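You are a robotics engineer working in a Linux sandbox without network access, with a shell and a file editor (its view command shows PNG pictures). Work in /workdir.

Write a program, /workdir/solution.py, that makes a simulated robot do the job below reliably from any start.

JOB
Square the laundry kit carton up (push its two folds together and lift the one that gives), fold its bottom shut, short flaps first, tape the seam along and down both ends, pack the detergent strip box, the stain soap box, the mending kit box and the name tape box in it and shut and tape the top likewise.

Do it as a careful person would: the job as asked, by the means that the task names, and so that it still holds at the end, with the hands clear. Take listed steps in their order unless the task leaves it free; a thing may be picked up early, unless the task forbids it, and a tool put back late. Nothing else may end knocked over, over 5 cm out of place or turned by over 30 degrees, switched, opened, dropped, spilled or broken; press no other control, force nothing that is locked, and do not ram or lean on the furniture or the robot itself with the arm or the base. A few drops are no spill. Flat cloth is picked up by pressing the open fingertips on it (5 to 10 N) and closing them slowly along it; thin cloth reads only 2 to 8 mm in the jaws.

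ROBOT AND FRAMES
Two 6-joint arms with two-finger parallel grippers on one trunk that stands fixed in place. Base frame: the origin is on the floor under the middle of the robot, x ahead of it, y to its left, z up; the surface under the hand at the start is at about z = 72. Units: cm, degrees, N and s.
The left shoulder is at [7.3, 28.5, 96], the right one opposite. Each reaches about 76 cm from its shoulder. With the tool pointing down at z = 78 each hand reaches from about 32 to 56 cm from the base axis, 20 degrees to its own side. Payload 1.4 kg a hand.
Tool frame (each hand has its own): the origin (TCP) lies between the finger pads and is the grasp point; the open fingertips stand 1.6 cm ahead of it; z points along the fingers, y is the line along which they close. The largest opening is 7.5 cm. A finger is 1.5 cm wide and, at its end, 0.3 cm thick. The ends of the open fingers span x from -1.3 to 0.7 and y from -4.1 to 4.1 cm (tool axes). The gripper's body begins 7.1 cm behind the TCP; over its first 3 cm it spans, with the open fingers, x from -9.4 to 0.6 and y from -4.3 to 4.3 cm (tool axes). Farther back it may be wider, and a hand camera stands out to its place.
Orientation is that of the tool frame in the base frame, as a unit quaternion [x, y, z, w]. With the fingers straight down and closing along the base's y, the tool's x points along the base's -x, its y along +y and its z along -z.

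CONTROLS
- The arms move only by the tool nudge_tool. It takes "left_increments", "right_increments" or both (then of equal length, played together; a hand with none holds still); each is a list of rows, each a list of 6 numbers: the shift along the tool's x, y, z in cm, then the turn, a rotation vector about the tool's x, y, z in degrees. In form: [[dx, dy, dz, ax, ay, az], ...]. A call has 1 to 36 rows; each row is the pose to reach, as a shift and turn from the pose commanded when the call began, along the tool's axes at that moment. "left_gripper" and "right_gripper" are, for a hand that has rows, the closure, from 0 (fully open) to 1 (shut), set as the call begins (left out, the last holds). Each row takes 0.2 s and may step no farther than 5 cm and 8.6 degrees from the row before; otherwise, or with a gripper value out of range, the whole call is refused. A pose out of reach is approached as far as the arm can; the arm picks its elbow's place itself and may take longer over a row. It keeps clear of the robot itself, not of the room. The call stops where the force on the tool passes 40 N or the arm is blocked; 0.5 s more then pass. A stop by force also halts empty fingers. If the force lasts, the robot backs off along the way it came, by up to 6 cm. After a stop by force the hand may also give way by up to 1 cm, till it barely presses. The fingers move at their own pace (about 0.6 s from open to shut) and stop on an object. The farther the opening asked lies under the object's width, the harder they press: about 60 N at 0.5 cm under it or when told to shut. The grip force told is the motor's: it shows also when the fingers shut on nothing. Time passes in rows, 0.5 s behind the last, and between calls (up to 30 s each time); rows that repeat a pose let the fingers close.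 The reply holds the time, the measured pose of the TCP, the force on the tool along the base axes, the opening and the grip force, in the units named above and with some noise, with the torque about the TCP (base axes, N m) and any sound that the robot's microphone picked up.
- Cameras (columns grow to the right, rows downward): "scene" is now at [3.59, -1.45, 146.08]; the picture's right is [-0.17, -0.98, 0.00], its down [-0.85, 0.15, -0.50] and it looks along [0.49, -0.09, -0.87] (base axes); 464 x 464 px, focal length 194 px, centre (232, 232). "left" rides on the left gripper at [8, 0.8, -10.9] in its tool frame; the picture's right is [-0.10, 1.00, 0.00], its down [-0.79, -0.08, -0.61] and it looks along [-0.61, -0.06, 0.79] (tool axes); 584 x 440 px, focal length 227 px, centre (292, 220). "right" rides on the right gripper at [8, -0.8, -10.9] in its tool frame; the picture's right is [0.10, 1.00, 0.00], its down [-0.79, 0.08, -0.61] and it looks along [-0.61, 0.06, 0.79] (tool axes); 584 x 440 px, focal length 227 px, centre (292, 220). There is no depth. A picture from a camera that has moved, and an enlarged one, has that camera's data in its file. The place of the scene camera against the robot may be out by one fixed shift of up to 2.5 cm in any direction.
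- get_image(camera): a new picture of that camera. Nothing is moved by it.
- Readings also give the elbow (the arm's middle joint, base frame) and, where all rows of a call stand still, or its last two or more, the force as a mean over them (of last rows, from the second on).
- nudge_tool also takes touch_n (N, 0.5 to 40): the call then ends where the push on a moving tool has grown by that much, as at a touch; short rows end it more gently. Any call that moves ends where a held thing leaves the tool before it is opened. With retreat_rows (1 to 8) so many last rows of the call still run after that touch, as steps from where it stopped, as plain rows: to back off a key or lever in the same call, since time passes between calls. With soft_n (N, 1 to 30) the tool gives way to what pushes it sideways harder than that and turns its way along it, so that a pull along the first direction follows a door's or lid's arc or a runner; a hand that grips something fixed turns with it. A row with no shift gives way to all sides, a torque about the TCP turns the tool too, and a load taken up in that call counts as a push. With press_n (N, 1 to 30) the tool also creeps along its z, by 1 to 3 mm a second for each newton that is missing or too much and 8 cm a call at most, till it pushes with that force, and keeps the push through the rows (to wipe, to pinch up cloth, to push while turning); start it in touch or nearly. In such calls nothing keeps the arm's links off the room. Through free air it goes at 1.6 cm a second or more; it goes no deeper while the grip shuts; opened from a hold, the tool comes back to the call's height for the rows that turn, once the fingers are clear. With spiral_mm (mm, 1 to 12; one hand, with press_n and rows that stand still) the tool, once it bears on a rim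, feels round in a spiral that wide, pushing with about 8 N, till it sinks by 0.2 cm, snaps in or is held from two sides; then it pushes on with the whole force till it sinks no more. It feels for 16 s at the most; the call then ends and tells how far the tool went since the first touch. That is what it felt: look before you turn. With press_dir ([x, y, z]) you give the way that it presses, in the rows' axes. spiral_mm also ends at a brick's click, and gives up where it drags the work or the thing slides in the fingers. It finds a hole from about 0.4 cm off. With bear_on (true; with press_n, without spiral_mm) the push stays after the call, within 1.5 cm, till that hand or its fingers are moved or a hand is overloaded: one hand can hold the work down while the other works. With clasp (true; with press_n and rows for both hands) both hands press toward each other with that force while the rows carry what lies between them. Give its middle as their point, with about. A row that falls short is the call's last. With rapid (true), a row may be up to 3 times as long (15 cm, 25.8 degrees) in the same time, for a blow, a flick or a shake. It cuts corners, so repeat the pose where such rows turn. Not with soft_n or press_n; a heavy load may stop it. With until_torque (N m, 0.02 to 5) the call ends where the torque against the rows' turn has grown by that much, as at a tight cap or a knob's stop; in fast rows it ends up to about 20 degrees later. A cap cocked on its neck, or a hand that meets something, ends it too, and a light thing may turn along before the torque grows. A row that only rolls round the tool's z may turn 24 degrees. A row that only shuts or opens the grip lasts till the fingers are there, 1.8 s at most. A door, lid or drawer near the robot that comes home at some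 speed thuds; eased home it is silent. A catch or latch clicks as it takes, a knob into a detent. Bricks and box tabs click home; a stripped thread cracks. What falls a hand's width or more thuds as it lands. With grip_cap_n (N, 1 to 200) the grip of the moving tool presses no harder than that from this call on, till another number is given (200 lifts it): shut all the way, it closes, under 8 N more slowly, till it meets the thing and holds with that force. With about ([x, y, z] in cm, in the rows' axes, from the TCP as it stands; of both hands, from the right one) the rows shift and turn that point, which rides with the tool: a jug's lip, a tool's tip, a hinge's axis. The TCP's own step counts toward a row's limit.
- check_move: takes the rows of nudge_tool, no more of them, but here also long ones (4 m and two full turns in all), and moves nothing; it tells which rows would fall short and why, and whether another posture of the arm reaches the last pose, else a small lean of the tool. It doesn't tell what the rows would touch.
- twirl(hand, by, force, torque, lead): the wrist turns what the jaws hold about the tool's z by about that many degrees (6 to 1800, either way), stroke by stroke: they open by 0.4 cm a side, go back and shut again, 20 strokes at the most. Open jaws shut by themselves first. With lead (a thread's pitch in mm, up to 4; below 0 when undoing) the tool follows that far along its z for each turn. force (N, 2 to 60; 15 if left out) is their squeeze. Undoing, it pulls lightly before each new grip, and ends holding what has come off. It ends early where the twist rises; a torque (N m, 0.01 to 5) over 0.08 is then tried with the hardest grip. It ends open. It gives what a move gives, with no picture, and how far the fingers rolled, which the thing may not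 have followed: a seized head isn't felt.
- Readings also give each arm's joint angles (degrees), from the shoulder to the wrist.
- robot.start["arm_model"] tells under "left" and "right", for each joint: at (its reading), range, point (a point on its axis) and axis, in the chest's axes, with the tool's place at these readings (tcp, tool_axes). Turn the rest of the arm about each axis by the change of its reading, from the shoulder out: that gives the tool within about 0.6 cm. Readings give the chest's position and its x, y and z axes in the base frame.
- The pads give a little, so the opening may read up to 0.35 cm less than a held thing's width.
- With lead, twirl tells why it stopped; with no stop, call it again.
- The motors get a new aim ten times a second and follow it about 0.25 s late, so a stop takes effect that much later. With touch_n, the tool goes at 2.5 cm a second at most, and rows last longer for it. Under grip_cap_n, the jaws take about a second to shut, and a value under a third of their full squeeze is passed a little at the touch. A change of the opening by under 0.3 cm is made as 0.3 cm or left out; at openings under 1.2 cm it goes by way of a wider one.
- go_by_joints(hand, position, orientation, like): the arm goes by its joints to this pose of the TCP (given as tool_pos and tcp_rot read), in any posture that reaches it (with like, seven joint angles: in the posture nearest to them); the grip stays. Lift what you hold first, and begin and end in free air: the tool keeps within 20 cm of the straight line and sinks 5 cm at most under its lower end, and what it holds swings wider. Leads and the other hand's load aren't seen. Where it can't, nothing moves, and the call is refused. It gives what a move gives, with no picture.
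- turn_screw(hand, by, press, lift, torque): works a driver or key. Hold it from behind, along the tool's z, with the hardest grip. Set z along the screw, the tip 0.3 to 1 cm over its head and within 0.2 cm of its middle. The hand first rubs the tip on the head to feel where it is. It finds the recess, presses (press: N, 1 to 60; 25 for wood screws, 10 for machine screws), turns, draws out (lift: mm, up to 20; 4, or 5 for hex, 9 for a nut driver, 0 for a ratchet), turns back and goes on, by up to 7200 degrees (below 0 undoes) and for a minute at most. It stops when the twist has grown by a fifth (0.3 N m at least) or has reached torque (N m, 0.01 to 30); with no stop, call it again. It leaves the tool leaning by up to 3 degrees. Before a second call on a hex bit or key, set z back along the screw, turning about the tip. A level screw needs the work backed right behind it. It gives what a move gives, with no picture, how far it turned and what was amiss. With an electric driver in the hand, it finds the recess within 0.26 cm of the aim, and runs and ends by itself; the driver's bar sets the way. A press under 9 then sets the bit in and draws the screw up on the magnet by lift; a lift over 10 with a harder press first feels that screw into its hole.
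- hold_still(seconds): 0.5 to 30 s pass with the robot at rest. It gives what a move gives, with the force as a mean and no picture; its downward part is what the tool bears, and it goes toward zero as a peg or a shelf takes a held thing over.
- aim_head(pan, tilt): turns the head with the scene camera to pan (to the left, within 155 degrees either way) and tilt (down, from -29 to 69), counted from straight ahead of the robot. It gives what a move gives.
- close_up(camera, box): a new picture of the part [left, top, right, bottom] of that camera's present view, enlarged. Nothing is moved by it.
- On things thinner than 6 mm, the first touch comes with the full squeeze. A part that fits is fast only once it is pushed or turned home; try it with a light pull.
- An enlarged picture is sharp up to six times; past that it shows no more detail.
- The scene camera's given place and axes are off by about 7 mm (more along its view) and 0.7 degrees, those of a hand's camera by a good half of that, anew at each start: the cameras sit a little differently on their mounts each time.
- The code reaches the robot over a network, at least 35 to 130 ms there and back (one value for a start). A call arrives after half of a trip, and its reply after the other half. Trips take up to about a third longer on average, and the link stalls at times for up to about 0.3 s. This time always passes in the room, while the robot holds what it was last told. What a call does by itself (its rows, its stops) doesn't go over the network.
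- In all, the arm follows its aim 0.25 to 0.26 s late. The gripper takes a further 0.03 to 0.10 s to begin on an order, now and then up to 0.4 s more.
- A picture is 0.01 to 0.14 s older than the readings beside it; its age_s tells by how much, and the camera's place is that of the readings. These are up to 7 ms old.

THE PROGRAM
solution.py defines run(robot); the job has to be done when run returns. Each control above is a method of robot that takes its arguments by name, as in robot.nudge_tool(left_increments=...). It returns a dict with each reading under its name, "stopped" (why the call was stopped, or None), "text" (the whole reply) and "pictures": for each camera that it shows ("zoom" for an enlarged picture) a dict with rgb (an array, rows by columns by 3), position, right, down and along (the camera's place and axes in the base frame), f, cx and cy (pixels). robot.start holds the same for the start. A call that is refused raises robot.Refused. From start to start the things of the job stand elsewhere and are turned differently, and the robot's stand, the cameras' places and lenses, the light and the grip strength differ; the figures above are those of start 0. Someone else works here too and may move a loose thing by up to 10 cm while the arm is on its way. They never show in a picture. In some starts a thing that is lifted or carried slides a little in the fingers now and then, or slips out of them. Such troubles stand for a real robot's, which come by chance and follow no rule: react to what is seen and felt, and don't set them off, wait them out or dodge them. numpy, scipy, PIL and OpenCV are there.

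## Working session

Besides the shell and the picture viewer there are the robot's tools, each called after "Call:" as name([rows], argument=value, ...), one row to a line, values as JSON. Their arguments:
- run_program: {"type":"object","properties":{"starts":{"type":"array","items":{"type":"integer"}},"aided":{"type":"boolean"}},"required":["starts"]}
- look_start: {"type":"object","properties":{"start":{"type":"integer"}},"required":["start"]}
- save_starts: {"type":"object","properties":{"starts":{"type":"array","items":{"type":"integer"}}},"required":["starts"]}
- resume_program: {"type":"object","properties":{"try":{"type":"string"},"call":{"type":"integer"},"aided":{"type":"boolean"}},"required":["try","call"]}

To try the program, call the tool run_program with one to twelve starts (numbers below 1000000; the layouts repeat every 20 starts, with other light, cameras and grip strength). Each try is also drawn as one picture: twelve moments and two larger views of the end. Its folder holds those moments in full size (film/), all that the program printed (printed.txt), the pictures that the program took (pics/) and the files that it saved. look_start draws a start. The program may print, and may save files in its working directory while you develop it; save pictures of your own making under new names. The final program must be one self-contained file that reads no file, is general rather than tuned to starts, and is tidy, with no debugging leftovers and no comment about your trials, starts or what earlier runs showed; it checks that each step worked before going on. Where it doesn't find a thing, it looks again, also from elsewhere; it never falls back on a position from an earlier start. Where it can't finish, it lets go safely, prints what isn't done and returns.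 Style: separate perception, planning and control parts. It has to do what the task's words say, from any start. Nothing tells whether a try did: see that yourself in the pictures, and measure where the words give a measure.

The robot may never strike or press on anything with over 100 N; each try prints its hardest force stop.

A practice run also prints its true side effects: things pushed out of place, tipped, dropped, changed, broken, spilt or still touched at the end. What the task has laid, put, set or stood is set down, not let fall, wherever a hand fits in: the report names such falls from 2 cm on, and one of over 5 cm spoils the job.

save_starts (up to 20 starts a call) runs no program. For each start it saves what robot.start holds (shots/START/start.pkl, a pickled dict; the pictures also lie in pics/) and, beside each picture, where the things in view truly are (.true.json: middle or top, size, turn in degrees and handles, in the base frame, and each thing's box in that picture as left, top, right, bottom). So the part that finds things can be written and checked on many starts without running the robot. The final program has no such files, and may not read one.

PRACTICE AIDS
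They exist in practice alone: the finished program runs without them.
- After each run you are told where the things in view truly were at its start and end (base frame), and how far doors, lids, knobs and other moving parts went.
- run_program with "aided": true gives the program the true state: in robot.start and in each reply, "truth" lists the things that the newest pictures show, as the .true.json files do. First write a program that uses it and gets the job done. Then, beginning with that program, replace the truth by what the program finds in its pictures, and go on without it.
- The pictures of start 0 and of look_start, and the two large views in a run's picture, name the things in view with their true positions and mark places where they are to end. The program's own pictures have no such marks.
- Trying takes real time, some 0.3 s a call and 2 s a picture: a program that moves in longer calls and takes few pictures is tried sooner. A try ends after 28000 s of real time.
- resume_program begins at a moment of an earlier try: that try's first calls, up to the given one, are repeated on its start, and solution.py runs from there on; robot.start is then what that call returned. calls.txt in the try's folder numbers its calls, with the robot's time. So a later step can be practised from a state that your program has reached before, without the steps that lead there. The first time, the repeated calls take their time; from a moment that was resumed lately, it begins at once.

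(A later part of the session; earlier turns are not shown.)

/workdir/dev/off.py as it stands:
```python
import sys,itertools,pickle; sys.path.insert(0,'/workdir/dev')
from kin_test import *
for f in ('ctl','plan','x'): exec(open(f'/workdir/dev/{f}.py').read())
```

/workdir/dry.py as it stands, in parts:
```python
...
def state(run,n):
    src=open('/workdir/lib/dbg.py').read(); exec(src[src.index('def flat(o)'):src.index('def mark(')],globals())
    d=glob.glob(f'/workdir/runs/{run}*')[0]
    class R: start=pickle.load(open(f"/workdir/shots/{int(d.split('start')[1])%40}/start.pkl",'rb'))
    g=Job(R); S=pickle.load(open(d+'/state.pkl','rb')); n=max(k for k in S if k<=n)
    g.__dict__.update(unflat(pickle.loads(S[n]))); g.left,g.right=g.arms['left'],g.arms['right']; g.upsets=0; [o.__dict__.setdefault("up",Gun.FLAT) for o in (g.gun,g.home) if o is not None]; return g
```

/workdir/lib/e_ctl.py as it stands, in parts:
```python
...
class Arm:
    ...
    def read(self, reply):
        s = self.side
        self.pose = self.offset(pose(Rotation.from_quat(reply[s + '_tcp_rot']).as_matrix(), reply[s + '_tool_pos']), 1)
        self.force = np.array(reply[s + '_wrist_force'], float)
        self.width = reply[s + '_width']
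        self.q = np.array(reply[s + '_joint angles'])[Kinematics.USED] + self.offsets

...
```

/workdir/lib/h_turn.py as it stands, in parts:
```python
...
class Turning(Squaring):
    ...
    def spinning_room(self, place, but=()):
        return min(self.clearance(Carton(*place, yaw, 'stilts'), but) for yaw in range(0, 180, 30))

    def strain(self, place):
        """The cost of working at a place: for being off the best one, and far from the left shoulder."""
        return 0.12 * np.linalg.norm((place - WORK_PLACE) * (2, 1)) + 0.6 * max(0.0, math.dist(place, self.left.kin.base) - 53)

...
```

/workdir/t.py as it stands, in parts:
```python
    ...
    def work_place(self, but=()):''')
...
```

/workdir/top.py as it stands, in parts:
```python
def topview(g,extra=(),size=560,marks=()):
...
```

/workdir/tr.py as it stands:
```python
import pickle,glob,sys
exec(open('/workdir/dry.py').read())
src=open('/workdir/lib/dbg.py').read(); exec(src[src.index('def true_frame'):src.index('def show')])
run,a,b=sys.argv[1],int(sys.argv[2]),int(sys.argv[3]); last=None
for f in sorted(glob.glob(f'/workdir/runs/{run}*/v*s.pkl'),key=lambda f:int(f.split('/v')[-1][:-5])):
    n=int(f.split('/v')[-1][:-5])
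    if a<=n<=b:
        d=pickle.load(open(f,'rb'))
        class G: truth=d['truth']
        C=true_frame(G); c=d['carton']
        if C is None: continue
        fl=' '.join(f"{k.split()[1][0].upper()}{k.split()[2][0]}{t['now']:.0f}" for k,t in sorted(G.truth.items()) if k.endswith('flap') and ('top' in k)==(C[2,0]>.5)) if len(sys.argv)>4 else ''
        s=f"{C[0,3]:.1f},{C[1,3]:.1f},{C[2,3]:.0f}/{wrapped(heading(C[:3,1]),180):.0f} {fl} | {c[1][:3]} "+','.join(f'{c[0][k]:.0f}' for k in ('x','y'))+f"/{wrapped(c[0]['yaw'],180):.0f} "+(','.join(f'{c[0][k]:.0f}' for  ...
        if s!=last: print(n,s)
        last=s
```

View /workdir/runs/134_start30/film.png

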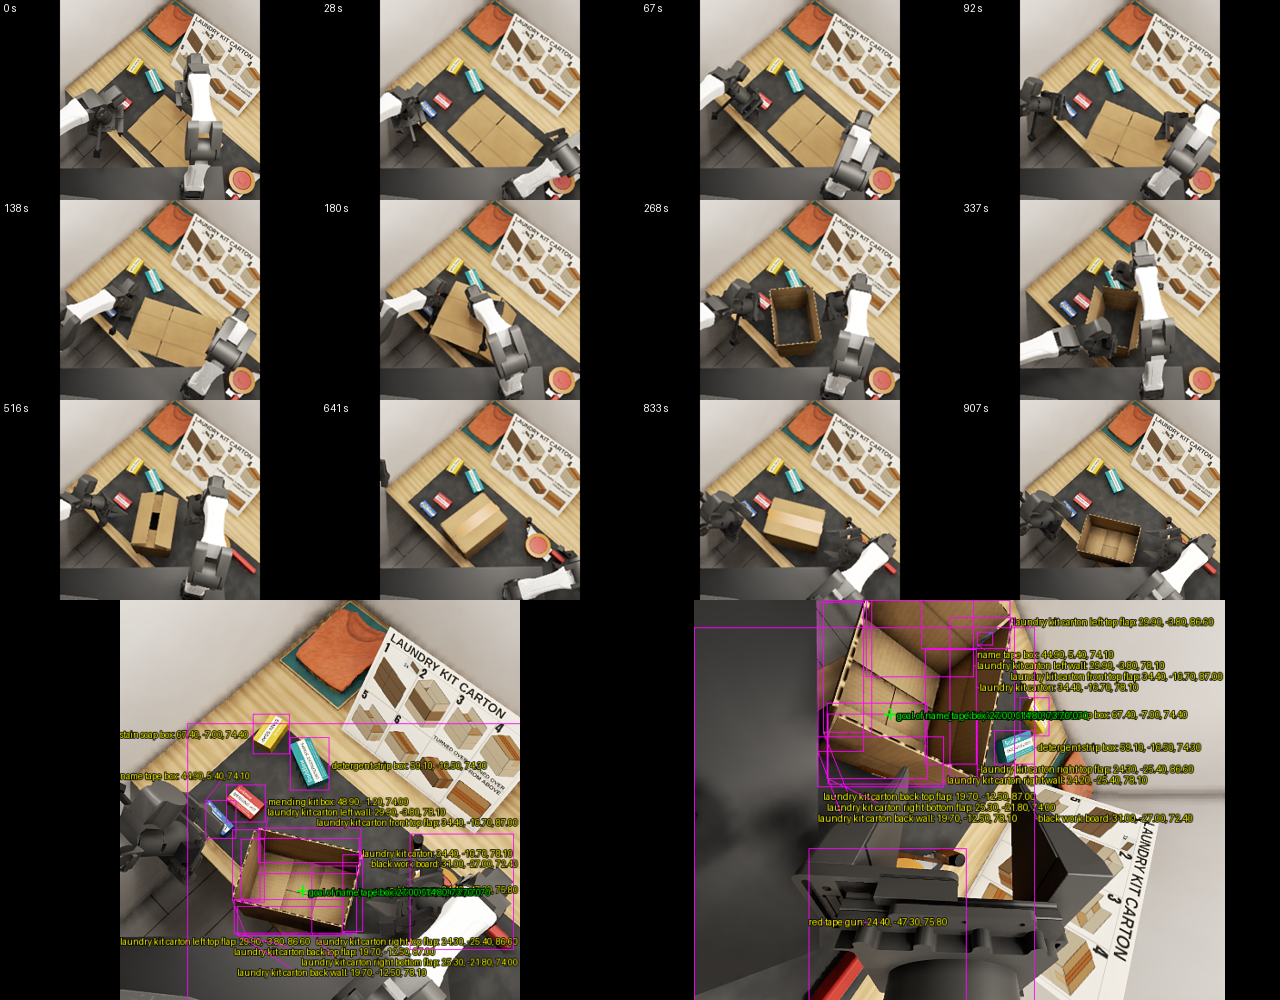

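```bash
cd /workdir; cat lib/d_room.py lib/f_cell.py
```

```text
# ======================================================================================
# Planning: free space and routes
# ======================================================================================

class Block:
    """An obstacle: a box with a pose and half sizes."""

    def __init__(self, T, half):
        self.T, self.back, self.half = T, inv(T), np.asarray(half, float)

    def distance(self, balls):
        d = np.abs(apply(self.back, balls[..., :3])) - self.half
        outside = np.sqrt((np.maximum(d, 0) ** 2).sum(-1))
        return (outside + np.minimum(d.max(-1), 0) - balls[..., 3]).min(-1)


class Cluster:
    """An obstacle made of balls."""

    def __init__(self, balls):
        self.balls = balls

    def distance(self, balls):
        p, q = balls[..., :3], self.balls[:, :3]
        d = np.sqrt(np.maximum((p * p).sum(-1)[..., None] + (q * q).sum(-1) - 2 * p @ q.T, 0))
        return ((d - self.balls[:, 3]).min(-1) - balls[..., 3]).min(-1)


def apart(a, b):
    """The least distance between two sets of balls, posture by posture."""
    d = np.linalg.norm(a[..., :, None, :3] - b[..., None, :, :3], axis=-1)
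    return (d - a[..., :, None, 3] - b[..., None, :, 3]).min((-1, -2))


PLATFORM = Block(pose(p=[3.25, 0, 86.9]), [12.5, 42.0, 3.0])
MAST = Block(pose(p=[0, 0, 120]), [4, 4, 31])


def fences(board, margin=0.0):
    """The arms stay over the board: clear of the walls off its ends and of what stands behind it."""
    slope = pose(rot(Y, 17), [19.5, 0, 0]) @ pose(p=[20, 0, 10])
    return [Block(board @ pose(p=[0, 106, 30]), [150, 50 + margin, 100]), Block(board @ pose(p=[0, -106, 30]), [150, 50 + margin, 100]),
            Block(board @ slope, [20, 34, 18])]


def room(kin, q, opening=0.0, avoid=(), touch=(), load=None):
    """For postures, the least of: cm to any obstacle, and fifths of the degrees to a joint limit or to the wrist's dead point.

    The fingers' ends and the load may meet the board and what is named in `touch`."""
    balls = kin.balls(q, opening, load)
    bulk = balls[..., FINGER_ENDS:balls.shape[-2] - (0 if load is None else len(load)), :]
    limits = np.minimum(kin.margin(q), 70 - np.abs(np.nan_to_num(q)[..., 4] - kin.STRAIGHT[4]))
    least = np.minimum(limits / 5, (bulk[..., 2] - bulk[..., 3]).min(-1) - BOARD_Z + 1)
    least = np.minimum(least, Cluster(np.array([[*kin.base, z, 6.0] for z in (92, 96)])).distance(balls[..., :HAND_BALLS + 4, :]))
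    for obstacle in (PLATFORM, MAST, *avoid):
        least = np.minimum(least, obstacle.distance(balls))
    for obstacle in touch:
        least = np.minimum(least, obstacle.distance(bulk) + 1)
    return least


def route(kin, start, goal, opening, avoid, load=None, over=None, wanted=3.0):
    """Postures through which an arm gets from start to goal in straight lines of its joints, and the room left.

    A load is kept near the point `over`, where it could be fetched if it slipped."""
    ends = room(kin, np.array([start, goal]), opening, avoid, load=load)
    reach = np.array([0.7, 0.6, 0.5, 0.35, 0.35, 0.2])

    def rate(ways, steps):
        s = np.linspace(0, 1, steps + 1)[1:, None]
        q = np.concatenate([ways[:, i, None] * (1 - s) + ways[:, i + 1, None] * s for i in range(ways.shape[1] - 1)], 1)
        away = [np.linalg.norm((q - end) * reach, axis=-1) for end in (start, goal)]
        needed = np.minimum(wanted, np.minimum(*(e - 0.3 + 0.25 * np.maximum(d - 3, 0) for e, d in zip(ends, away))))
        lack = (needed - room(kin, q, opening, avoid, load=load)).max(1)
        legs = np.linalg.norm(np.diff(ways, axis=1) * reach, axis=-1)
        if over is not None:
            astray = np.linalg.norm((placed(kin.forward(q), load)[..., :3].mean(-2) - over) * (1, 1, 0.4), axis=-1)
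            legs = legs * (1 + (astray.reshape(*legs.shape, steps) ** 2).mean(-1) / 60)
        return lack, legs.sum(1)

    best = straight = np.linspace(start, goal, 4)
    (lack,), (length,) = rate(best[None], 10)
    if lack <= 0 and over is None:
        return best[::3], wanted
    chance = np.random.default_rng(0)
    for spread in (0.5, 1.0, 1.0, 1.6, 0, 0) if over is None else (0.5, 1.0, 1.0, 0.6, 0.6, 0.3, 0.3, 0):
        ways = np.tile(best, (60, 1, 1))
        if spread and (lack > 0 or over is not None):
            shake = (chance.normal(size=(60, 1, 6)) + chance.normal(size=(60, 2, 6)) * 0.6) * [14, 16, 16, 20, 14, 22]
            ways[:, 1:3] = np.clip(best[1:3] + shake * spread, kin.range[:, 0] + 16, kin.range[:, 1] - 16)
        else:
            ways += (straight - best) * chance.uniform(size=ways.shape) ** 3
        lacks, lengths = rate(ways, 10)
        costs = np.maximum(lacks, 0) * (60 if over is None else 300) + lengths
        i = np.argmin(costs)
        if costs[i] < max(lack, 0) * (60 if over is None else 300) + length:
            best, lack, length = ways[i], lacks[i], lengths[i]
    return best, wanted - max(lack, 0)


def variants(*axes):
    """All combinations of some lists of values, each with a cost that grows with how late its values are listed."""
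    return [(0.2 * sum(i for i, _ in combination), tuple(value for _, value in combination))
            for combination in itertools.product(*map(enumerate, axes))]


def choose(kin, options, poses_of, opening=0.0, avoid=(), touch=(), load=None, enough=4.0):
    """Options (cost, choice) with their merit and postures, best first; merit is the room left less the cost."""
    q = kin.solve(np.array([poses_of(*choice) for _, choice in options]))
    merit = np.full(len(options), -99.0)
    able = kin.margin(q).min(1) > -10
    if able.any():
        merit[able] = np.minimum(room(kin, q[able], opening, avoid, touch, load).min(1), enough)
    order = np.argsort(np.array([cost for cost, _ in options]) - merit)
    return [(merit[i] - options[i][0], merit[i], options[i][1], q[i]) for i in order]


def choose_pair(kins, ranked, opening=0.0, keep=14):
    """Of both hands' ranked options, the two that leave the most room, also to each other."""
    heads = [[(merit, left, choice, kin.balls(q, opening)) for merit, left, choice, q in options[:keep]]
             for kin, options in zip(kins, ranked)]
    pairs = []
    for a, b in itertools.product(*heads):
        free = apart(a[3], b[3]).min() - 0.5
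        pairs.append((min(a[0], b[0], free) + 0.2 * (a[0] + b[0]) + 0.4 * min(free, 3.0), min(a[1], b[1], free), a[2], b[2]))
    return max(pairs, key=lambda pair: pair[0])[1:]


def vantages(kin, mount, lens, points, avoid, near=22.0, far=42.0, steep=60.0):
    """Postures from which a hand's camera sees some points, and how good each is; `lens` is a view of that camera."""
    chance, n = np.random.default_rng(1), 9000
    azimuth, roll = chance.uniform(0, 2 * np.pi, (2, n, 1))
    rise, distance = np.radians(chance.uniform(30, 89, (n, 1))), chance.uniform(near, far, (n, 1))
    ray = np.hstack([np.cos(azimuth) * np.cos(rise), np.sin(azimuth) * np.cos(rise), -np.sin(rise)])
    side = unit(np.cross(ray, Z))
    side = side * np.cos(roll) + np.cross(ray, side) * np.sin(roll)
    T = np.tile(np.eye(4), (n, 1, 1))
    T[:, :3, :3] = np.stack([np.cross(side, ray), side, ray], -1) @ Rotation.from_rotvec(Y * chance.uniform(0.2, 0.45, (n, 1))).as_matrix()
    T[:, :3, 3] = points.mean(0) - ray * distance - T[:, :3, :3] @ mount[:3, 3]
    q = kin.solve(T)
    able = np.flatnonzero(kin.margin(q) > 10)
    able = able[room(kin, q[able], OPEN, avoid) > 2] if len(able) else able
    seen = np.array([np.mean(lens.look_up(lens.clear, lens.project(points, eye)) *
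                             ~hidden(eye[:3, 3], points, PLATFORM.T[None], PLATFORM.half[None] + 1)) for eye in T[able] @ mount])
    merit = 10 * seen - 0.05 * np.abs(np.degrees(rise[able, 0]) - steep) - 0.04 * distance[able, 0]
    return q[able], merit + (np.minimum(room(kin, q[able], OPEN, avoid), 4.5) if len(able) else 0)


# ======================================================================================
# The work cell: where things are, looking at them and moving among them
# ======================================================================================

class Cell(Rig):
    """The robot together with what it knows of its surroundings."""

    def __init__(self, robot):
        super().__init__(robot)
        self.board, self.carton, self.gun, self.packets = None, None, None, {}
        self.margin, self.upsets = 4.0, 0
        self.scene_error = np.zeros(6)
        self.lenses = {'scene': View(robot.start['pictures']['scene'])}
        for side, arm in self.arms.items():
            far_off = shifted(arm.pose, 200 * Z)
            own = limbs(arm.balls() + [0, 0, 200, 0])[:3]
            self.lenses[side] = View(robot.start['pictures'][side], own, far_off @ arm.mount)

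    # ---- planning

    def loose(self, but=()):
        return [thing for thing in (self.carton, self.gun, *self.packets.values())
                if thing is not None and not any(thing is skipped for skipped in but)]

    def bodies(self, but=()):
        return [Cluster(thing.balls()) if isinstance(thing, Gun) else Block(*thing.bounds()) for thing in self.loose(but)]

    def obstacles(self, but=()):
        return fences(self.board.foot, self.margin) + self.bodies(but)

    def ranked(self, side, options, way, opening=0.0, but=(), touch=(), avoid=(), load=None):
        arm, chance = self.arms[side], np.random.default_rng(self.upsets)
        options = [(cost + 0.5 * self.upsets * chance.uniform(), choice) for cost, choice in options]
        return choose(arm.kin, options, way, opening, self.obstacles(but) + list(avoid), touch, arm.load if load is None else load)

    def plan(self, side, options, way, least=-0.5, **limits):
        """The option for which the poses `way(*option)` leave one arm the most room."""
        _, left, choice, _ = self.ranked(side, options, way, **limits)[0]
        if left < least:
            raise Failed(f'the {side} arm has no room for its next move')
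        return choice

    def rank_both(self, left, right, opening=0.0, **limits):
        """The room left and the best options for two arms at once; each is given as (options, way)."""
        ranked = [self.ranked(side, *task, opening=opening, **limits) for side, task in (('left', left), ('right', right))]
        return choose_pair([self.left.kin, self.right.kin], ranked, opening)

    def plan_both(self, left, right, least=-0.5, **limits):
        left, *choices = self.rank_both(left, right, **limits)
        if left < least:
            raise Failed('the arms have no room for their next move')
        return choices

    # ---- moving

    def go(self, side, goal, opening=None, but=(), **options):
        """Take one hand to a pose through free air."""
        arm = self.arms[side]
        opening = opening if arm.load is None else None
        width = arm.width if opening is None else max(opening, arm.width)
        for _ in range(4):
            self.settle(side)
            start, end = arm.kin.solve(arm.aim), arm.kin.solve(goal)
            if arm.kin.margin(end) < -3:
                raise Failed(f'the {side} hand cannot reach where it is needed')
            avoid = self.obstacles(but) + [Block(self.board.foot, [60, 60, 0.01]), Cluster(self.other(side).balls())]
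            over = apply(self.board.foot, [0, -25, 0]) if arm.load is not None and isinstance(arm.held, Gun) else None
            postures, left = route(arm.kin, arm.q if np.isnan(start).any() else start, end, width, avoid, arm.load, over)
            needed = arm.kin.balls(np.linspace(arm.q, end, 5), width, arm.load)
            if (left < 0.5 or avoid[-1].distance(needed[-1]) < 1) and self.make_way(self.other(side).side, needed):
                continue
            why = self.follow(side, postures, goal, grip=None if opening is None else {side: opening}, **options)
            if not why:
                return
            if 'other' not in why or not self.make_way(self.other(side).side, needed, 10):
                if self.move(**{side: shifted(arm.pose, 3 * Z)}, speed=8):
                    self.get_free(side)
        raise Upset(f'the {side} arm is blocked')

    def get_free(self, side):
        """Take an arm that cannot go on to a near posture with more room."""
        arm = self.arms[side]
        q = arm.q + np.random.default_rng(self.upsets).normal(size=(600, 6)) * [8, 8, 10, 12, 14, 10]
        free = room(arm.kin, q, arm.width, self.obstacles() + [Cluster(self.other(side).balls())], load=arm.load)
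        sinking = np.maximum(arm.pose[2, 3] - arm.kin.forward(q)[:, 2, 3], 0)
        for i in np.argsort(0.03 * np.abs(q - arm.q).sum(1) + sinking - np.minimum(free, 4))[:6]:
            if self.jump(side, arm.kin.forward(q[i])):
                return

    def go_both(self, left, right, opening=None, **options):
        """Take both hands to their poses, together if the straight ways are free."""
        goals = {'left': left, 'right': right}
        for side in goals:
            self.settle(side)
        ways = {side: np.linspace(arm.kin.solve(arm.aim), arm.kin.solve(goals[side]), 24) for side, arm in self.arms.items()}
        balls = {side: arm.kin.balls(ways[side], OPEN, arm.load) for side, arm in self.arms.items()}
        rooms = [room(arm.kin, ways[side], OPEN, self.obstacles(), load=arm.load) for side, arm in self.arms.items()]
        if all(r.min() > min(2.5, r[0] - 0.3, r[-1] - 0.3) for r in rooms + [apart(balls['left'], balls['right']) - 1]):
            n = max(2, int(max(np.abs(way[-1] - way[0]).max() for way in ways.values()) / 5.5) + 2)
            rows = {side: list(arm.kin.forward(np.linspace(ways[side][0], ways[side][-1], n)[1:-1])) + [goals[side]]
                    for side, arm in self.arms.items()}
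            grip = {side: opening for side, arm in self.arms.items() if opening is not None and arm.load is None}
            if not self.move(**rows, **{'speed': 22, 'spin': 42, 'grip': grip, **options}):
                return
        first = max(self.arms, key=lambda side: apart(balls[side][-1], self.other(side).balls()))
        for side in (first, self.other(first).side):
            self.go(side, goals[side], opening, **options)

    def make_way(self, side, balls, wanted=5.0):
        """Move an idle arm off the space that the other one needs; True if it moved."""
        arm, needed = self.arms[side], Cluster(np.reshape(balls, (-1, 4)))
        if arm.busy or needed.distance(arm.balls()) > wanted - 1:
            return False
        self.settle(side)
        chance = np.random.default_rng(2)
        q = chance.uniform([-60, -45, 50, 10, 55, -60], [60, 30, 135, 78, 125, 60], (1500, 6))
        q[:, 0] += arm.kin.STRAIGHT[0] + 20 * arm.way * -arm.kin.signs[0]
        avoid = self.obstacles() + [Cluster(self.other(side).balls())]
        free = room(arm.kin, q, arm.width, avoid, load=arm.load)
        able = (free > 2) & (np.abs(arm.kin.solve(arm.kin.forward(q)) - q).max(1) < 1) & (arm.kin.forward(q)[:, 2, 3] < 125)
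        q, free = q[able], free[able]
        if not len(q):
            return False
        merit = np.minimum(needed.distance(arm.kin.balls(q, arm.width, arm.load)), wanted + 2) + np.minimum(free, 4)
        best = q[np.argmax(merit - 0.02 * np.abs(q - arm.q).sum(1))]
        return not self.follow(side, route(arm.kin, arm.q, best, arm.width, avoid, arm.load)[0], arm.kin.forward(best))

    # ---- looking

    def view_of(self, camera, picture):
        robot = []
        for side, arm in self.arms.items():
            balls = arm.balls()
            robot += limbs(balls)[:3 if side == camera else None] + ([] if arm.load is None else [balls[-len(arm.load):]])
        if camera == 'scene':
            view = View(picture, robot, corrected(camera_pose(picture), self.scene_error))
        else:
            view = View(picture, robot, self.arms[camera].pose @ self.arms[camera].mount)
            view.posture = self.arms[camera].q
        view.camera = camera
        return view

    def view(self, camera):
        return self.view_of(camera, self.call('get_image', camera=camera)['pictures'][camera])

    def overview(self, points, spare=6.0):
        """The part of the scene camera's picture round some points, enlarged; None if they lie outside it."""
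        lens = self.lenses['scene']
        pixels = lens.project(points, corrected(lens.T, self.scene_error))
        low, high = pixels.min(0), pixels.max(0)
        half = min(max((high - low).max() / 2 + spare * lens.scale(points.mean(0)), 45), lens.size.min() / 2)
        middle = np.clip((low + high) / 2, half, lens.size - half)
        if np.abs(middle - (low + high) / 2).max() > half:
            return None
        box = [int(n) for n in (*(middle - half), *(middle + half))]
        return self.view_of('scene', self.call('close_up', camera='scene', box=box)['pictures']['zoom'])

    def glance(self, shape, spare=6.0):
        """Views of a shape from where the cameras are now."""
        views, (T, half) = [self.overview(shape.corners(), spare)], shape.bounds()
        points = apply(T, np.vstack([CORNERS, 0.5 * CORNERS]) * half)
        for side, arm in self.arms.items():
            lens = self.lenses[side]
            if lens.look_up(lens.clear, lens.project(points, arm.pose @ arm.mount)).mean() > 0.25:
                views.append(self.view(side))
        return [view for view in views if view is not None]

    def vantage(self, side, points, unlike=(), avoid=(), **where):
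        """A pose from which a hand sees the points, near its present one and unlike the given postures."""
        arm = self.arms[side]
        q, merit = vantages(arm.kin, arm.mount, self.lenses[side], points, self.obstacles() + list(avoid), **where)
        if not len(q):
            return None
        merit -= 0.004 * np.abs(q - arm.q).sum(1)
        for taken in unlike:
            merit -= 4 * np.exp(-np.sum(((q - taken) / [22, 30, 30, 30, 22, 45]) ** 2, 1))
        return arm.kin.forward(q[np.argmax(merit)])

    def look_from(self, side, points, **where):
        other = self.other(side)
        T = self.vantage(side, points, avoid=[Cluster(other.balls() + [0, 0, 0, 1])], **where)
        if T is None:
            self.make_way(other.side, np.column_stack([points + 15 * Z, np.full(len(points), 10)]))
            T = self.vantage(side, points, avoid=[Cluster(other.balls())], **where)
        if T is not None:
            self.go(side, T, OPEN, hold=2)
        return self.view(side)

    def back_off(self, shape, elsewhere=False):
        """Take both hands to where they see a shape and do not hide it from the scene camera."""
        T, half = shape.bounds()
        points, eye = apply(T, CORNERS * (half + [2, 2, 0])), self.lenses['scene'].T[:3, 3]
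        sight = Cluster(np.array([[*(T[:3, 3] * (1 - s) + eye * s), 9 * (1 - s)] for s in np.linspace(0.15, 0.8, 8)]))
        goals, avoid = {}, [sight]
        for side in ('right', 'left'):
            arm = self.arms[side]
            goal = self.vantage(side, points, [arm.q] * elsewhere, avoid, near=30, far=52, steep=45)
            goals[side] = arm.aim if goal is None else goal
            avoid.append(Cluster(arm.kin.balls(arm.kin.solve(goals[side]), OPEN) + [0, 0, 0, 1]))
        self.go_both(**goals, hold=2)
        if min(self.left.width, self.right.width) < OPEN - 0.5:
            self.move(self.left.aim, self.right.aim, grip={side: OPEN for side, arm in self.arms.items() if arm.load is None}, hold=2)

    def watch(self, shape, elsewhere=False):
        self.back_off(shape, elsewhere)
        return self.glance(shape, 10)

    def confirm(self, thing):
        """Look once more just before touching a thing, in case someone has moved it."""
        views, others = self.glance(thing, 12), self.loose([thing])
        here = quality(thing, views, 0.7, others)
        if here < 0.75:
            found = search(search(thing, views, 11, 25, thing.SPACING * 1.3, others=others)[0], views, 1.5, 6, 0.5, others=others)[0]
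            there = quality(found, views, 0.7, others)
            print('  confirm', thing.name, round(here, 2), round(there, 2), np.round(gap(found.foot, thing.foot), 1), len(views))
            if gap(found.foot, thing.foot)[0] > 2 and there > max(here + 0.12, 0.5):
                thing.values.update(found.values)
                raise Upset(f'the {thing.name} has been moved')

    def patch(self, x, y, half_x, half_y, height=0.0):
        """Points over a part of the board."""
        return apply(self.board.foot, [[x + i * half_x, y + j * half_y, height] for i in (-1, 0, 1) for j in (-1, 0, 1)])

    def find_carton(self, expected, span=5.0, turn=12.0, instead=(), **doubts):
        """Look at the carton, from more places if need be, and fit it as expected or in another stance; returns the views."""
        self.carton, views, guesses = expected, [], [expected, *instead]
        if expected.limp:
            guesses[1:1], doubts = [expected.changed(spread=spread) for spread in (100, 112)], {**doubts, 'spread': 6}
        for attempt in range(3):
            views += self.watch(expected, elsewhere=attempt > 0)
            fits = []
            for guess in guesses:
                fits.append(fitted(guess, views, span + 5 * attempt, turn + 15 * attempt, self.loose([expected]), **doubts))
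                if fits[-1][1] > 0.72:
                    break
            found, rating = max(fits, key=lambda fit: fit[1])
            if rating > 0.5:
                self.carton = found
                return views
        raise Failed('the carton is not seen as it should be')

    # ---- the first survey

    def survey(self):
        """Find the board and the things on it, and calibrate the arms and cameras on them."""
        views = [self.view_of(camera, picture) for camera, picture in self.robot.start['pictures'].items()]
        carton = search(Carton(36, -12, 70, 'lying', spread=2), views, (22, 16), 50, 3, 2.5)[0]
        carton = search(carton, views, 4, 8, 1.5, 2)[0]
        board = search(Board(carton['x'], carton['y'], carton['yaw'] - 90), views, (8, 0), 24, 2, 2, [carton])[0]
        self.board, self.carton = board, Carton(carton['x'], carton['y'], carton['yaw'], 'stilts')
        self.gun = Gun(*apply(board.foot, [3, -33, 0])[:2], board['yaw'])
        views = []
        for side, places in (('right', ((0, 0, 14, 20), (0, 0, 12, 18), (0, 6, 14, 18), (0, -8, 14, 16), (0, -26, 15, 18))),
                             ('left', ((0, 0, 14, 20), (0, 0, 12, 18), (0, -3, 14, 18), (0, 12, 14, 16), (2, 30, 16, 16)))):
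            for place in places:
                if side == 'right' and not views:
                    self.make_way('left', np.column_stack([self.patch(-6, -6, 8, 10, 25), np.full(9, 8)]))
                taken = [view.posture for view in views if view.camera == side]
                views.append(self.look_from(side, self.patch(*place), unlike=taken, near=28, far=48))
        self.board, self.carton = self.calibrate(board, carton, views)
        self.margin = 0.0
        self.back_off(self.carton)
        self.calibrate_scene()
        self.gun = None
        views.append(self.view('scene'))
        self.gun = self.find(Gun(*apply(self.board.foot, [3, -30, 0])[:2], self.board['yaw']), 'right', (12, 14), 45, views)
        for name in Packet.KINDS:
            guess = Packet(*apply(self.board.foot, [3, 30, 0])[:2], self.board['yaw'], name)
            self.packets[name] = self.find(guess, 'left', (22, 18), 90, views[-3:])

    def find(self, guess, side, span, turn, views):
        """Find a thing in some views or, failing that, in fresh ones of one hand."""
        others = [thing for thing in self.loose() if thing.COLOURS != guess.COLOURS]
        found, best = guess, 0.0
        for attempt in range(4):
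            fit, rating = fitted(guess, views, span, turn, others)
            if rating > best:
                found, best = fit, rating
            if best > 0.5 or (attempt and best > 0.35):
                return found
            wide = guess.foot @ pose(p=[0, 0, 1]), np.append(np.broadcast_to(span, 2) * 0.7, 1)
            points = apply(wide[0], CORNERS * wide[1]) if attempt % 2 or best < 0.2 else found.corners()
            taken = [view.posture for view in views if view.camera == side]
            views = views[-2:] + [self.look_from(side, points, unlike=taken, near=24, far=44)]
        raise Failed(f'the {guess.name} is not found')

    def calibrate(self, board, carton, views):
        """Fit the joints' offsets, the cameras' mounts, the board and the carton to many views at once."""
        place = dict(x=5, y=5, yaw=8)
        spreads = np.tile([1.2, 1.5, 1.5, 3, 2, 2, 0.25, 0.25, 0.25, 0.3, 0.3, 0.3], 2)
        for _ in range(2):
            carton = search(carton, views, 12, 20, 2, 2)[0]
        board = search(board, views, (6, 8), 10, 1.5, 2, [carton])[0]
        for slack, reaches in ((4, (24, 20, 16, 12, 9, 6, 4)), (1, (12, 8, 6, 4, 3)), (1, (5, 3, 2, 2))):
            if slack == 1:
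                aside = apply(inv(board.foot), carton.foot[:3, 3])[1]
                centred = dict(zip('xy', apply(board.foot, [0, aside, 0])))
                board = search(board.changed(**centred), views, (0, 5), 0, 0.5, 0.5, [carton])[0]
            for view in views:
                points, axes, _ = self.arms[view.camera].kin.chain(view.posture)
                view.coupling = np.zeros((6, 24))
                own = view.coupling[:, :12] if view.camera == 'left' else view.coupling[:, 12:]
                own[:3, :6], own[3:, :6] = np.radians(np.cross(axes, view.T[:3, 3] - points)).T, axes.T
                own[:3, 6:9] = own[3:, 9:] = view.T[:3, :3]
                view.doubt = np.array([0.1, 0.1, 0.1, 0.25, 0.25, 0.25]) * slack
            (board, carton), common, _ = refine([board, carton], [place, place], views, reaches, common=spreads)
            for arm, own in zip((self.left, self.right), common.reshape(2, 12)):
                arm.calibrate(own[:6], pose(spun(own[9:]), own[6:9]))
                for view in views:
                    if view.camera == arm.side:
                        view.posture = view.posture + own[:6]
                        view.T = arm.kin.forward(view.posture) @ arm.mount
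            spreads = spreads * 0.4
        for view in views:
            view.doubt = View.DOUBT
        return board, carton

    def calibrate_scene(self):
        """Find how far the scene camera is off, from where it sees the board and the flat carton."""
        view = self.overview(self.carton.corners(), 25)
        seen = search(search(self.carton, [view], 6, 4, 1.2, 1.5)[0], [view], 1.2, 2, 0.4, 0.8)[0]
        guess = np.append(self.carton.foot[:3, 3] - seen.foot[:3, 3], [0, 0, 0])
        view.doubt = np.array([1.5, 1.5, 1.5, 0.7, 0.7, 0.7])
        self.scene_error = refine([self.board, self.carton], [{}, {}], [view], (10, 8, 6, 4, 3, 2), errors=guess)[2][0]
```

```bash
cd /workdir; cat lib/k_pack.py; cat dry.py why.py top.py
```

```text
class Packing(Taping):
    """Putting the packets into the carton: two rows and two layers, toward its far end."""
    FLOOR, SQUEEZE = 0.76, 14.0
    SLOTS = {'detergent strip box': (3.9, 0.0), 'stain soap box': (-4.0, 0.0),  # aside of the seam, and over the floor
             'mending kit box': (3.0, 2.8), 'name tape box': (-3.0, 3.0)}

    @staticmethod
    def hand_on(packet, off, lean, tilt=0.0):
        """The hand's pose in a packet's frame, its fingertips `off` ahead of the middle."""
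        return tip_at(tool_down(0, lean, tilt), [off, 0, max(0.65, 2 * packet.half[2] - 1.9) + 0.7 * packet.half[1] * sin(abs(tilt))])

    @classmethod
    def hand_over(cls, packet, hold, up):
        """The hand's pose on its way down to a packet, which is as slanted as the hand is tilted."""
        return packet.foot @ shifted(cls.hand_on(packet, *hold), rot(X, hold[2]) @ Z * up)

    @staticmethod
    def gape(packet):
        return min(OPEN, 2 * packet.half[1] + 2.2)

    def picks(self, side, packet, leans, tilts, stiff=0.1):
        """The ranked ways (flip, off, lean, tilt) for a hand to take a packet; `stiff` is the cost of a degree of tilt."""
        def way(flip, *hold):
            return [self.hand_over(packet.changed(yaw=packet['yaw'] + flip), hold, up) for up in (0, 3, 6)]

        options = [(abs(off) * 0.2 + abs(tilt) * stiff, (flip, off, lean, tilt))
                   for flip, off, lean, tilt in itertools.product((0, 180), (0, 1.3, -1.3, -2.6), leans, tilts)]
        return self.ranked(side, options, way, self.gape(packet), but=[packet])

    def stowing(self, carton, packet, off, lean, tilt, along):
        """The hand's poses from over the carton down to the packet's place in it."""
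        aside, layer = self.SLOTS[packet.name]
        S, floor = shifted(self.seam(carton), -carton.rim * Z), self.FLOOR + layer
        way = []
        for share, height, pitch in ((0.3, 19.3, 10), (0.3, 14.5, 3), (0.5, 10.5, 0), (1, floor + 3.8, 0), (1, floor, 0)):
            R = rot(X, math.copysign(tilt, aside)) @ rot(Y, -pitch)
            lift = packet.half[1] * sin(tilt) + packet.half[0] * sin(pitch)
            way.append(S @ pose(R, [along, aside * share, height + lift]) @ self.hand_on(packet, off, lean))
        return way

    def stows(self, side, carton, packet):
        """The ranked ways (off, lean, tilt, along) for a hand to put a packet in."""
        T, half = carton.parts()
        options = [(0.25 * abs(along - 2.3) + 0.03 * tilt, (off, lean, tilt, along)) for off, lean, tilt, along in
                   itertools.product((0, 1.3, -1.3, -2.6), (0, 6, 12, 18, 24), (8, 13, 18), np.arange(1.4, 4.0, 0.8))]
        return self.ranked(side, options, lambda *c: self.stowing(carton, packet, *c), 2 * packet.half[1] + 0.3, but=[self.carton, packet],
                           touch=[Block(T[i], half[i]) for i in range(8)])

    def plan_packing(self, side, packet):
        """The merit, the room left, and a pick and a stow that go together."""
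        best = {}
        for stow in self.stows(side, self.carton, packet)[::-1]:
            best[stow[2][:2]] = stow
        pairs = [(min(pick[1] + 1, stow[1]) + 0.3 * (pick[0] + stow[0]) - 0.08 * abs(pick[2][2] - lean), min(pick[1], stow[1]), pick[2], stow[2])
                 for pick in self.picks(side, packet, range(-6, 34, 6), (0, 7, -7))
                 for (off, lean), stow in best.items() if off == pick[2][1] and abs(pick[2][2] - lean) <= 12]
        return max(pairs, key=lambda pair: pair[0])

    def packer(self, middle):
        """The hand that is nearer to the packets and to the carton's place."""
        places = np.array([middle] + [packet.foot[:2, 3] for packet in self.packets.values()])
        return min(self.arms, key=lambda side: np.linalg.norm(places - self.arms[side].kin.base, axis=1).sum())

    def packing_spot(self):
        """The hand that packs, and the carton where that hand reaches into it and past it best."""
        middle, plans = self.work_place(), []
        flared = self.carton.changed(**dict(zip(Carton.UPPER, (-28, -15) * 2)))
        side = self.packer(middle)
        if side == 'left':
            places = [(middle[0] + x, middle[1] + y, yaw) for x, y, yaw in itertools.product((-1, 1.5), (3, 0, 6), (-28, -34, -22))]
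        else:
            places = [(*apply(self.board.foot, [-1.5, y, 0])[:2], self.board['yaw'] + turn) for y in (0.5, 2) for turn in (6, 12)]
        for x, y, yaw in places:
            spot = flared.changed(x=x, y=y, yaw=yaw)
            rooms = [self.stows(side, spot, Packet(0, 0, 0, name))[0][1] for name in list(Packet.KINDS)[:2]]
            plans.append((min(*rooms, 2.0) + min(self.clearance(spot), 3.0) - 0.001 * len(plans), side, spot))
        return max(plans, key=lambda plan: plan[0])[1:]

    def find_packet(self, name):
        """Find a packet near where it was last known, whichever side of it is up; None if it is not there."""
        last, views = self.packets[name], []
        others = self.loose([last])
        for attempt in range(4):
            side = min(self.arms, key=lambda side: np.linalg.norm(self.arms[side].kin.base - last.foot[:2, 3]) + 8 * (side == 'right'))
            points = apply(last.foot, CORNERS * (last.half + np.array([1, 1, 0]) * (5 + 4 * attempt)))
            taken = [view.posture for view in views if view.camera == side]
            fresh = self.look_from(side, points, unlike=taken, near=22 + 4 * attempt, far=36 + 5 * attempt), self.overview(points, 6 + 5 * attempt)
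            views, fits = views[-2:] + [view for view in fresh if view is not None], []
            for up in (2, 1, 0):
                fits.append(fitted(Packet(last['x'], last['y'], last['yaw'], name, up), views, 12 + 7 * attempt, 90, others))
                if fits[0][1] > 0.62:
                    break
            found, rating = max(fits, key=lambda fit: fit[1])
            if rating > 0.55 - 0.05 * attempt:
                self.packets[name] = found
                return found
        return None

    def lies_inside(self, side, name):
        """Whether a hand's camera, held over the carton, sees a packet's colour through its opening."""
        S = self.seam()
        options = variants((15, 25, 5, 35), (2, 0, 4), (11, 9.5, 13))

        def over(lean, along, up):
            return [S @ tip_at(tool_down(0, lean), [along, 0, up])]

        self.go(side, *over(*self.plan(side, options, over, -1.5, opening=OPEN, but=[self.carton])), OPEN, hold=2)
        view = self.view(side)
        opening = view.project(apply(S, [[x, y, 0] for x in np.arange(-10, 10, 0.3) for y in np.arange(-6.6, 6.7, 0.3)]))
        print('  inside', *[f'{100 * view.look_up(view.colour((c,)) * view.clear, opening).mean():.1f}' for _, c in Packet.KINDS.values()])
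        return view.look_up(view.colour(Packet.KINDS[name][1:]) * view.clear, opening).mean() > 0.012

    def topple_packet(self, packet):
        """Push a packet that stands on edge over onto its face, toward where there is room."""
        def crowded(toward):
            landing = np.array([[*apply(packet.foot, [0, toward * packet.half[1:].sum(), 1]), packet.half[2]]])
            return max(0.0, 1 - min(other.distance(landing) for other in self.obstacles([packet])))

        self.topple(packet, packet.half[1], 2 * packet.half[2] - 1.0, crowded)

    def clear_work_place(self):
        """Put the packets aside if they leave the carton no good place."""
        place = self.work_place(self.packets.values())
        if self.place_merit(self.work_place()) > self.place_merit(place, self.packets.values()) - 1.5:
            return
        for name in 2 * list(self.packets)[::-1]:
            if Block(*self.packets[name].bounds()).distance(np.array([[*place, BOARD_Z + 1, 14.0]])) < 0 and self.find_packet(name):
                self.relay(self.packets[name], self.packer(place), place)

    def take(self, side, packet, flip, *hold):
        """Grip a packet gently and lift it."""
        arm, packet = self.arms[side], packet.changed(yaw=packet['yaw'] + flip)
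        T, self.packets[packet.name] = self.hand_over(packet, hold, 0), packet
        up = self.hand_over(packet, hold, 1)[:3, 3] - T[:3, 3]
        self.go(side, shifted(T, 5.5 * up), self.gape(packet))
        self.confirm(packet)
        self.servo(**{side: shifted(T, 3.2 * up)}, tries=1, speed=8)
        self.move(**{side: shifted(arm.aim, -3.2 * up)}, speed=2.5, touch_n=7)
        if arm.tip[2] - apply(T, TIP)[2] < 0.9:
            self.move(**{side: arm.aim}, grip={side: 0.0}, grip_cap_n=self.SQUEEZE, hold=7)
        if abs(arm.width - 2 * packet.half[1]) > 0.7:
            self.release(side, OPEN, shifted(T, 7 * up))
            raise Upset(f'the {packet.name} was not gripped')
        centres = np.linspace(-1, 1, 3)[:, None] * (packet.half[0] - packet.half[1], 0, 0) + packet.half * Z
        arm.held, arm.hold = self.packets.pop(packet.name), inv(packet.foot) @ T
        arm.load = placed(inv(arm.hold), np.column_stack([centres, np.full(3, packet.half[1] + 0.5)]))
        self.move(**{side: shifted(arm.aim, 5 * up)}, speed=8)

    def set_down(self, side, packet):
        T = packet.foot @ self.arms[side].hold
        self.go(side, shifted(T, 4 * Z), speed=18)
        self.move(**{side: shifted(T, -1.5 * Z)}, speed=2.5, touch_n=5)
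        self.packets[packet.name] = packet
        self.release(side, self.gape(packet), shifted(self.arms[side].aim, 6 * Z))

    def stow(self, side, packet, choice, short_of):
        """Lower the held packet to its place, or at most `short_of` cm short of it, and let go."""
        arm, way = self.arms[side], self.stowing(self.carton, packet, *choice)
        self.go(side, way[0], speed=18)
        self.confirm(self.carton)
        self.servo(**{side: way[1]}, tries=1, speed=6)
        lag = arm.aim[:3, 3] - arm.pose[:3, 3]
        self.move(**{side: [shifted(T, lag) for T in way[2:-1] + [shifted(way[-1], -0.8 * Z)]]}, speed=2.5, touch_n=6)
        depth = arm.pose[2, 3] - way[-1][2, 3]
        print('  stow', np.array(choice), 'depth', round(depth, 1))
        rising = [T for T in way[::-1] if T[2, 3] > arm.pose[2, 3] + 1] or [way[0]]
        if depth > short_of:
            self.move(**{side: rising}, speed=8)
            raise Upset(f'something in the carton is in the way of the {packet.name}')
        self.packets[packet.name] = packet.changed(x=self.carton['x'], y=self.carton['y'])
        self.release(side, min(OPEN, arm.width + 1.0), rising)

    def free_spots(self, packet, avoid):
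        """Places (cost, packet) on the board to put a packet down, off the gun's end of it."""
        spots = [packet.changed(x=x, y=y, yaw=yaw) for yaw in range(-90, 91, 30) for x, y, _ in
                 apply(self.board.foot, [[x, y, 0] for x in range(-12, 13, 2) for y in range(-12, 41, 2)])]
        outline = (CORNERS[1::2, None] * packet.half * np.array([[1, 1, 1], [0, 1, 1], [0.5, 0, 1]])).reshape(-1, 3)
        balls = np.array([np.column_stack([apply(spot.foot, outline), np.zeros(len(outline))]) for spot in spots])
        free = np.min([thing.distance(balls) for thing in self.obstacles([packet]) + avoid], 0)
        return [(0.01 * math.dist(spot.foot[:2, 3], packet.foot[:2, 3]) + max(0.0, 3.5 - space), (spot,))
                for spot, space in zip(spots, free) if space > 1.0]

    def relay(self, packet, packer, away_from=None):
        """Move a packet to where the packing hand takes it better, or off a place where the carton will spin."""
        if packet.up != 2:
            return self.topple_packet(packet)
        picks = {(side, option[2][0], option[2][2] // 12): option for side in self.arms
                 for option in self.picks(side, packet, range(-12, 48, 6), (0, 8, -8, 16, -16, 22, -22), 0.05)[::-1] if option[1] > -0.6}
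        if not picks:
            base = self.arms[packer].kin.base
            self.packets[packet.name] = self.shove(packet, lambda there: abs(math.dist(there.foot[:2, 3], base) - 42)
                                                   + 0.04 * abs(wrapped(there['yaw'] - heading(there.foot[:2, 3] - base), 180)), (3, 6))
            return

        def merits(side, spots, *hold):
            T = self.hand_on(packet, *hold)
            ranked = self.ranked(side, spots, lambda spot: [spot.foot @ T, shifted(spot.foot @ T, 5 * Z)], self.gape(packet), but=[packet])
            return {spot: merit for merit, _, (spot,), _ in ranked}

        spots = self.free_spots(packet, [] if away_from is None else [Cluster(np.array([[*away_from, BOARD_Z + 1, 13.5]]))])
        handy, plans = merits(packer, spots, -1.3, 18), []
        if away_from is not None:
            handy = {spot: 16 - 0.25 * math.dist(spot.foot[:2, 3], self.arms[packer].kin.base) for spot in handy}
        for (side, *_), (merit, _, pick, _) in picks.items():
            for spot, put in merits(side, spots, *pick[1:]).items():
                plans.append((min(merit, put, handy[spot]) + 0.2 * (merit + put) + 0.7 * (side == packer), side, pick, spot))
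        best, side, pick, spot = max(plans, key=lambda plan: plan[0])
        print('  relay', packet.name[:5], side, round(best, 1), pick, np.round(list(spot.values.values())))
        self.take(side, packet, *pick)
        self.set_down(side, spot)

    def pack(self, name, side, spot):
        """Find a packet, bring it nearer if need be, and put it in the carton."""
        self.shift_to(spot['x'], spot['y'], self.carton['yaw'] + wrapped(spot['yaw'] - self.carton['yaw'], 180), (3.5, 10))
        for attempt in range(8):
            near = math.dist(self.packets[name].foot[:2, 3], self.carton.foot[:2, 3]) < 18
            inside = near and self.lies_inside(side, name)
            packet = None if inside else self.find_packet(name)
            if packet is None:
                if not (inside or self.lies_inside(side, name)):
                    raise Failed(f'the {name} is not found')
                del self.packets[name]
                return
            if packet.up != 2:
                self.topple_packet(packet)
                continue
            _, left, pick, stow = self.plan_packing(side, packet)
            print('  pack', name[:5], round(left, 1), pick)
            if left < -0.3 and attempt < 2 or left < -1.5:
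                self.relay(packet, side)
            else:
                self.take(side, packet, *pick)
                self.stow(side, packet, stow, min(1.9 + 0.9 * self.upsets, 3.7))
        raise Failed(f'the {name} is not packed')
exec(open('/workdir/off.py').read())
for f in sorted(glob.glob('/workdir/lib/[g-m]_*.py')): exec(open(f).read())
def layout(s,cls):
    class R: start=pickle.load(open(f'/workdir/shots/{s}/start.pkl','rb'))
    T={}
    for k in (s,s+20):
      for f in glob.glob(f'/workdir/shots/{k}/pics/*.true.json'):
        j=json.load(open(f)); j=j if isinstance(j,list) else j.get('things',j)
        for t in j: T[t['name']]=t
    g=cls(R); b=T['black work board']; g.board=Board(*b['centre'][:2],b['yaw']+90); g.margin=0
    g.gun=Gun(*apply(g.board.foot,[4.05,-32.05,0])[:2],g.board['yaw'])
    g.packets={n:Packet(*T[n]['centre'][:2],T[n]['yaw'],n) for n in Packet.KINDS if n in T}
    x,y,_=apply(g.board.foot,[-1,1,0]); g.carton=Carton(x,y,g.board['yaw']+90,'lying')
    return g
def state(run,n):
    src=open('/workdir/lib/dbg.py').read(); exec(src[src.index('def flat(o)'):src.index('def mark(')],globals())
    d=glob.glob(f'/workdir/runs/{run}*')[0]
    class R: start=pickle.load(open(f"/workdir/shots/{int(d.split('start')[1])%40}/start.pkl",'rb'))
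    g=Job(R); S=pickle.load(open(d+'/state.pkl','rb')); n=max(k for k in S if k<=n)
    g.__dict__.update(unflat(pickle.loads(S[n]))); g.left,g.right=g.arms['left'],g.arms['right']; g.upsets=0; [o.__dict__.setdefault("up",Gun.FLAT) for o in (g.gun,g.home) if o is not None]; return g
def why(g,side,poses,opening=0.0,but=(),load=None):
    kin=g.arms[side].kin; out=[]
    for T in poses:
        q=kin.solve(T); balls=kin.balls(q,opening,load)
        d={'lim':kin.margin(q)/5,'wr':(70-abs(q[4]-90))/5,'sh':Cluster(np.array([[*kin.base,z,6.] for z in (92,96)])).distance(balls[:HAND_BALLS+4]),'plat':PLATFORM.distance(balls)}
        for i,o in enumerate(g.obstacles(but)): d[f'o{i}']=o.distance(balls)
        k=min(d,key=lambda k:np.nan_to_num(d[k],nan=-99)); out.append(f"{k}={d[k]:.1f}"+(f"{q.round()}" if k in('lim','wr') else ''))
    return ' '.join(out)
def topview(g,extra=(),size=560,marks=()):
    im=np.full((size,size,3),255,np.uint8); k=size/125
    P=lambda p:(int((45-p[1])*k),int((95-p[0])*k))
    def poly(pts,c,t=1): cv2.polylines(im,[np.array([P(p) for p in pts])],True,c,t,cv2.LINE_AA)
    def box(T,h,c,t=1):
        pts=apply(T,CORNERS*h)[:,:2].astype(np.float32); poly(cv2.convexHull(pts)[:,0],c,t)
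    for x in range(-20,100,10): cv2.line(im,P((x,45)),P((x,-80)),(235,235,235)); cv2.putText(im,str(x),(0,P((x,0))[1]),0,.35,(0,0,0))
    for y in range(-80,50,10): cv2.line(im,P((95,y)),P((-30,y)),(235,235,235)); cv2.putText(im,str(y),(P((0,y))[0],size-3),0,.35,(0,0,0))
    box(g.board.foot,[17,44,0],(0,0,0)); box(PLATFORM.T,PLATFORM.half,(120,120,120),2)
    poly(apply(g.board.foot,[[19.5,34,0],[19.5,-34,0]]),(0,160,0))
    for a in g.arms.values():
        for r in (30,46.5,57.5): cv2.circle(im,P(a.kin.base),int(r*k),(255,200,200) if a.side=='left' else (200,200,255),1,cv2.LINE_AA)
        cv2.circle(im,P(a.kin.base),int(6*k),(0,0,0),1)
    for t,c in [(t,(30,90,160)) for t in g.loose()]+[(t,(200,0,200)) for t in extra]:
        if isinstance(t,Gun):
            for b in t.balls(): cv2.circle(im,P(b),int(b[3]*k),c,1,cv2.LINE_AA)
        else:
            for T,h in zip(*t.parts()): box(T,h,c)
    for m in marks: cv2.circle(im,P(m),3,(0,0,255),-1)
    return im
def rotated(s,cls=None):
    g=layout(s,cls or Job)
    if s in (0,9,10): g.gun=Gun(*apply(g.board.foot,[4.05,-32.05,0])[:2],g.board['yaw'])
    g.carton=g.carton.changed(spread=2)
    if s==16: x,y,_=apply(g.board.foot,[4.2,4,0]); g.carton=Carton(x,y,g.board['yaw']+105,'lying',spread=2)
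    return g
```

```bash
cd /workdir; cat > t4.py <<'E'
exec(open('/workdir/dry.py').read()); exec(open('why.py').read()); exec(open('top.py').read())
ims=[]
for n in (352,401):
    g=state('134_start30',n)
    print(n,g.carton.values,g.carton.stance,g.work_place(),g.board.values)
    for p in ([35,-18],[32,-20],[30,-18],[33,-16],[36,-20]): print(p,round(g.spinning_room(np.array(p)),1),round(g.strain(np.array(p)),1))
    ims.append(topview(g,marks=[g.work_place()]))
cv2.imwrite('v/m.png',np.hstack(ims))
E
python3 t4.py; python3 tr.py 134_start30 352 401 | cut -c1-200 | tail -50
```

```text
352 {'x': np.float64(35.33660610788409), 'y': np.float64(-18.374538515887842), 'yaw': np.float64(-417.9848984248436), 'spread': 90, 'short+': 90, 'long+': 90, 'short-': 90, 'long-': 90, 'foot short+': 0.0, 'foot long+': 0.0, 'foot short-': 0.0, 'foot long-': 0.0} stilts [ 34.59 -17.41] {'x': np.float64(30.71538808757484), 'y': np.float64(-27.666771826323465), 'yaw': np.float64(-44.9056619102319)}
[35, -18] 3.8 3.0
[32, -20] 2.6 3.7
[30, -18] 0.6 2.3
[33, -16] 1.3 1.4
[36, -20] 3.3 4.5
401 {'x': np.float64(27.552555668528857), 'y': np.float64(-14.694005138184432), 'yaw': np.float64(-465.5576986532977), 'spread': 90.0, 'short+': 0.0, 'long+': 0.0, 'short-': 0.0, 'long-': 0.0, 'foot short+': 90, 'foot long+': 90, 'foot short-': 90, 'foot long-': 90} upright [ 34.59 -17.41] {'x': np.float64(30.71538808757484), 'y': np.float64(-27.666771826323465), 'yaw': np.float64(-44.9056619102319)}
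[35, -18] 3.8 3.0
[32, -20] 2.6 3.7
[30, -18] 0.6 2.3
[33, -16] 1.3 1.4
[36, -20] 3.3 4.5
355 34.6,-17.8,86/-56  | sti 35,-18/-58 
367 33.9,-16.9,86/74  | sti 35,-17/72 
371 33.9,-16.9,86/74  | sti 34,-17/73 
383 32.3,-15.8,81/71  | lyi 35,-17/72 
387 32.3,-15.8,81/71  | lyi 33,-16/70 
399 27.1,-14.6,78/75  | upr 35,-17/72 
```

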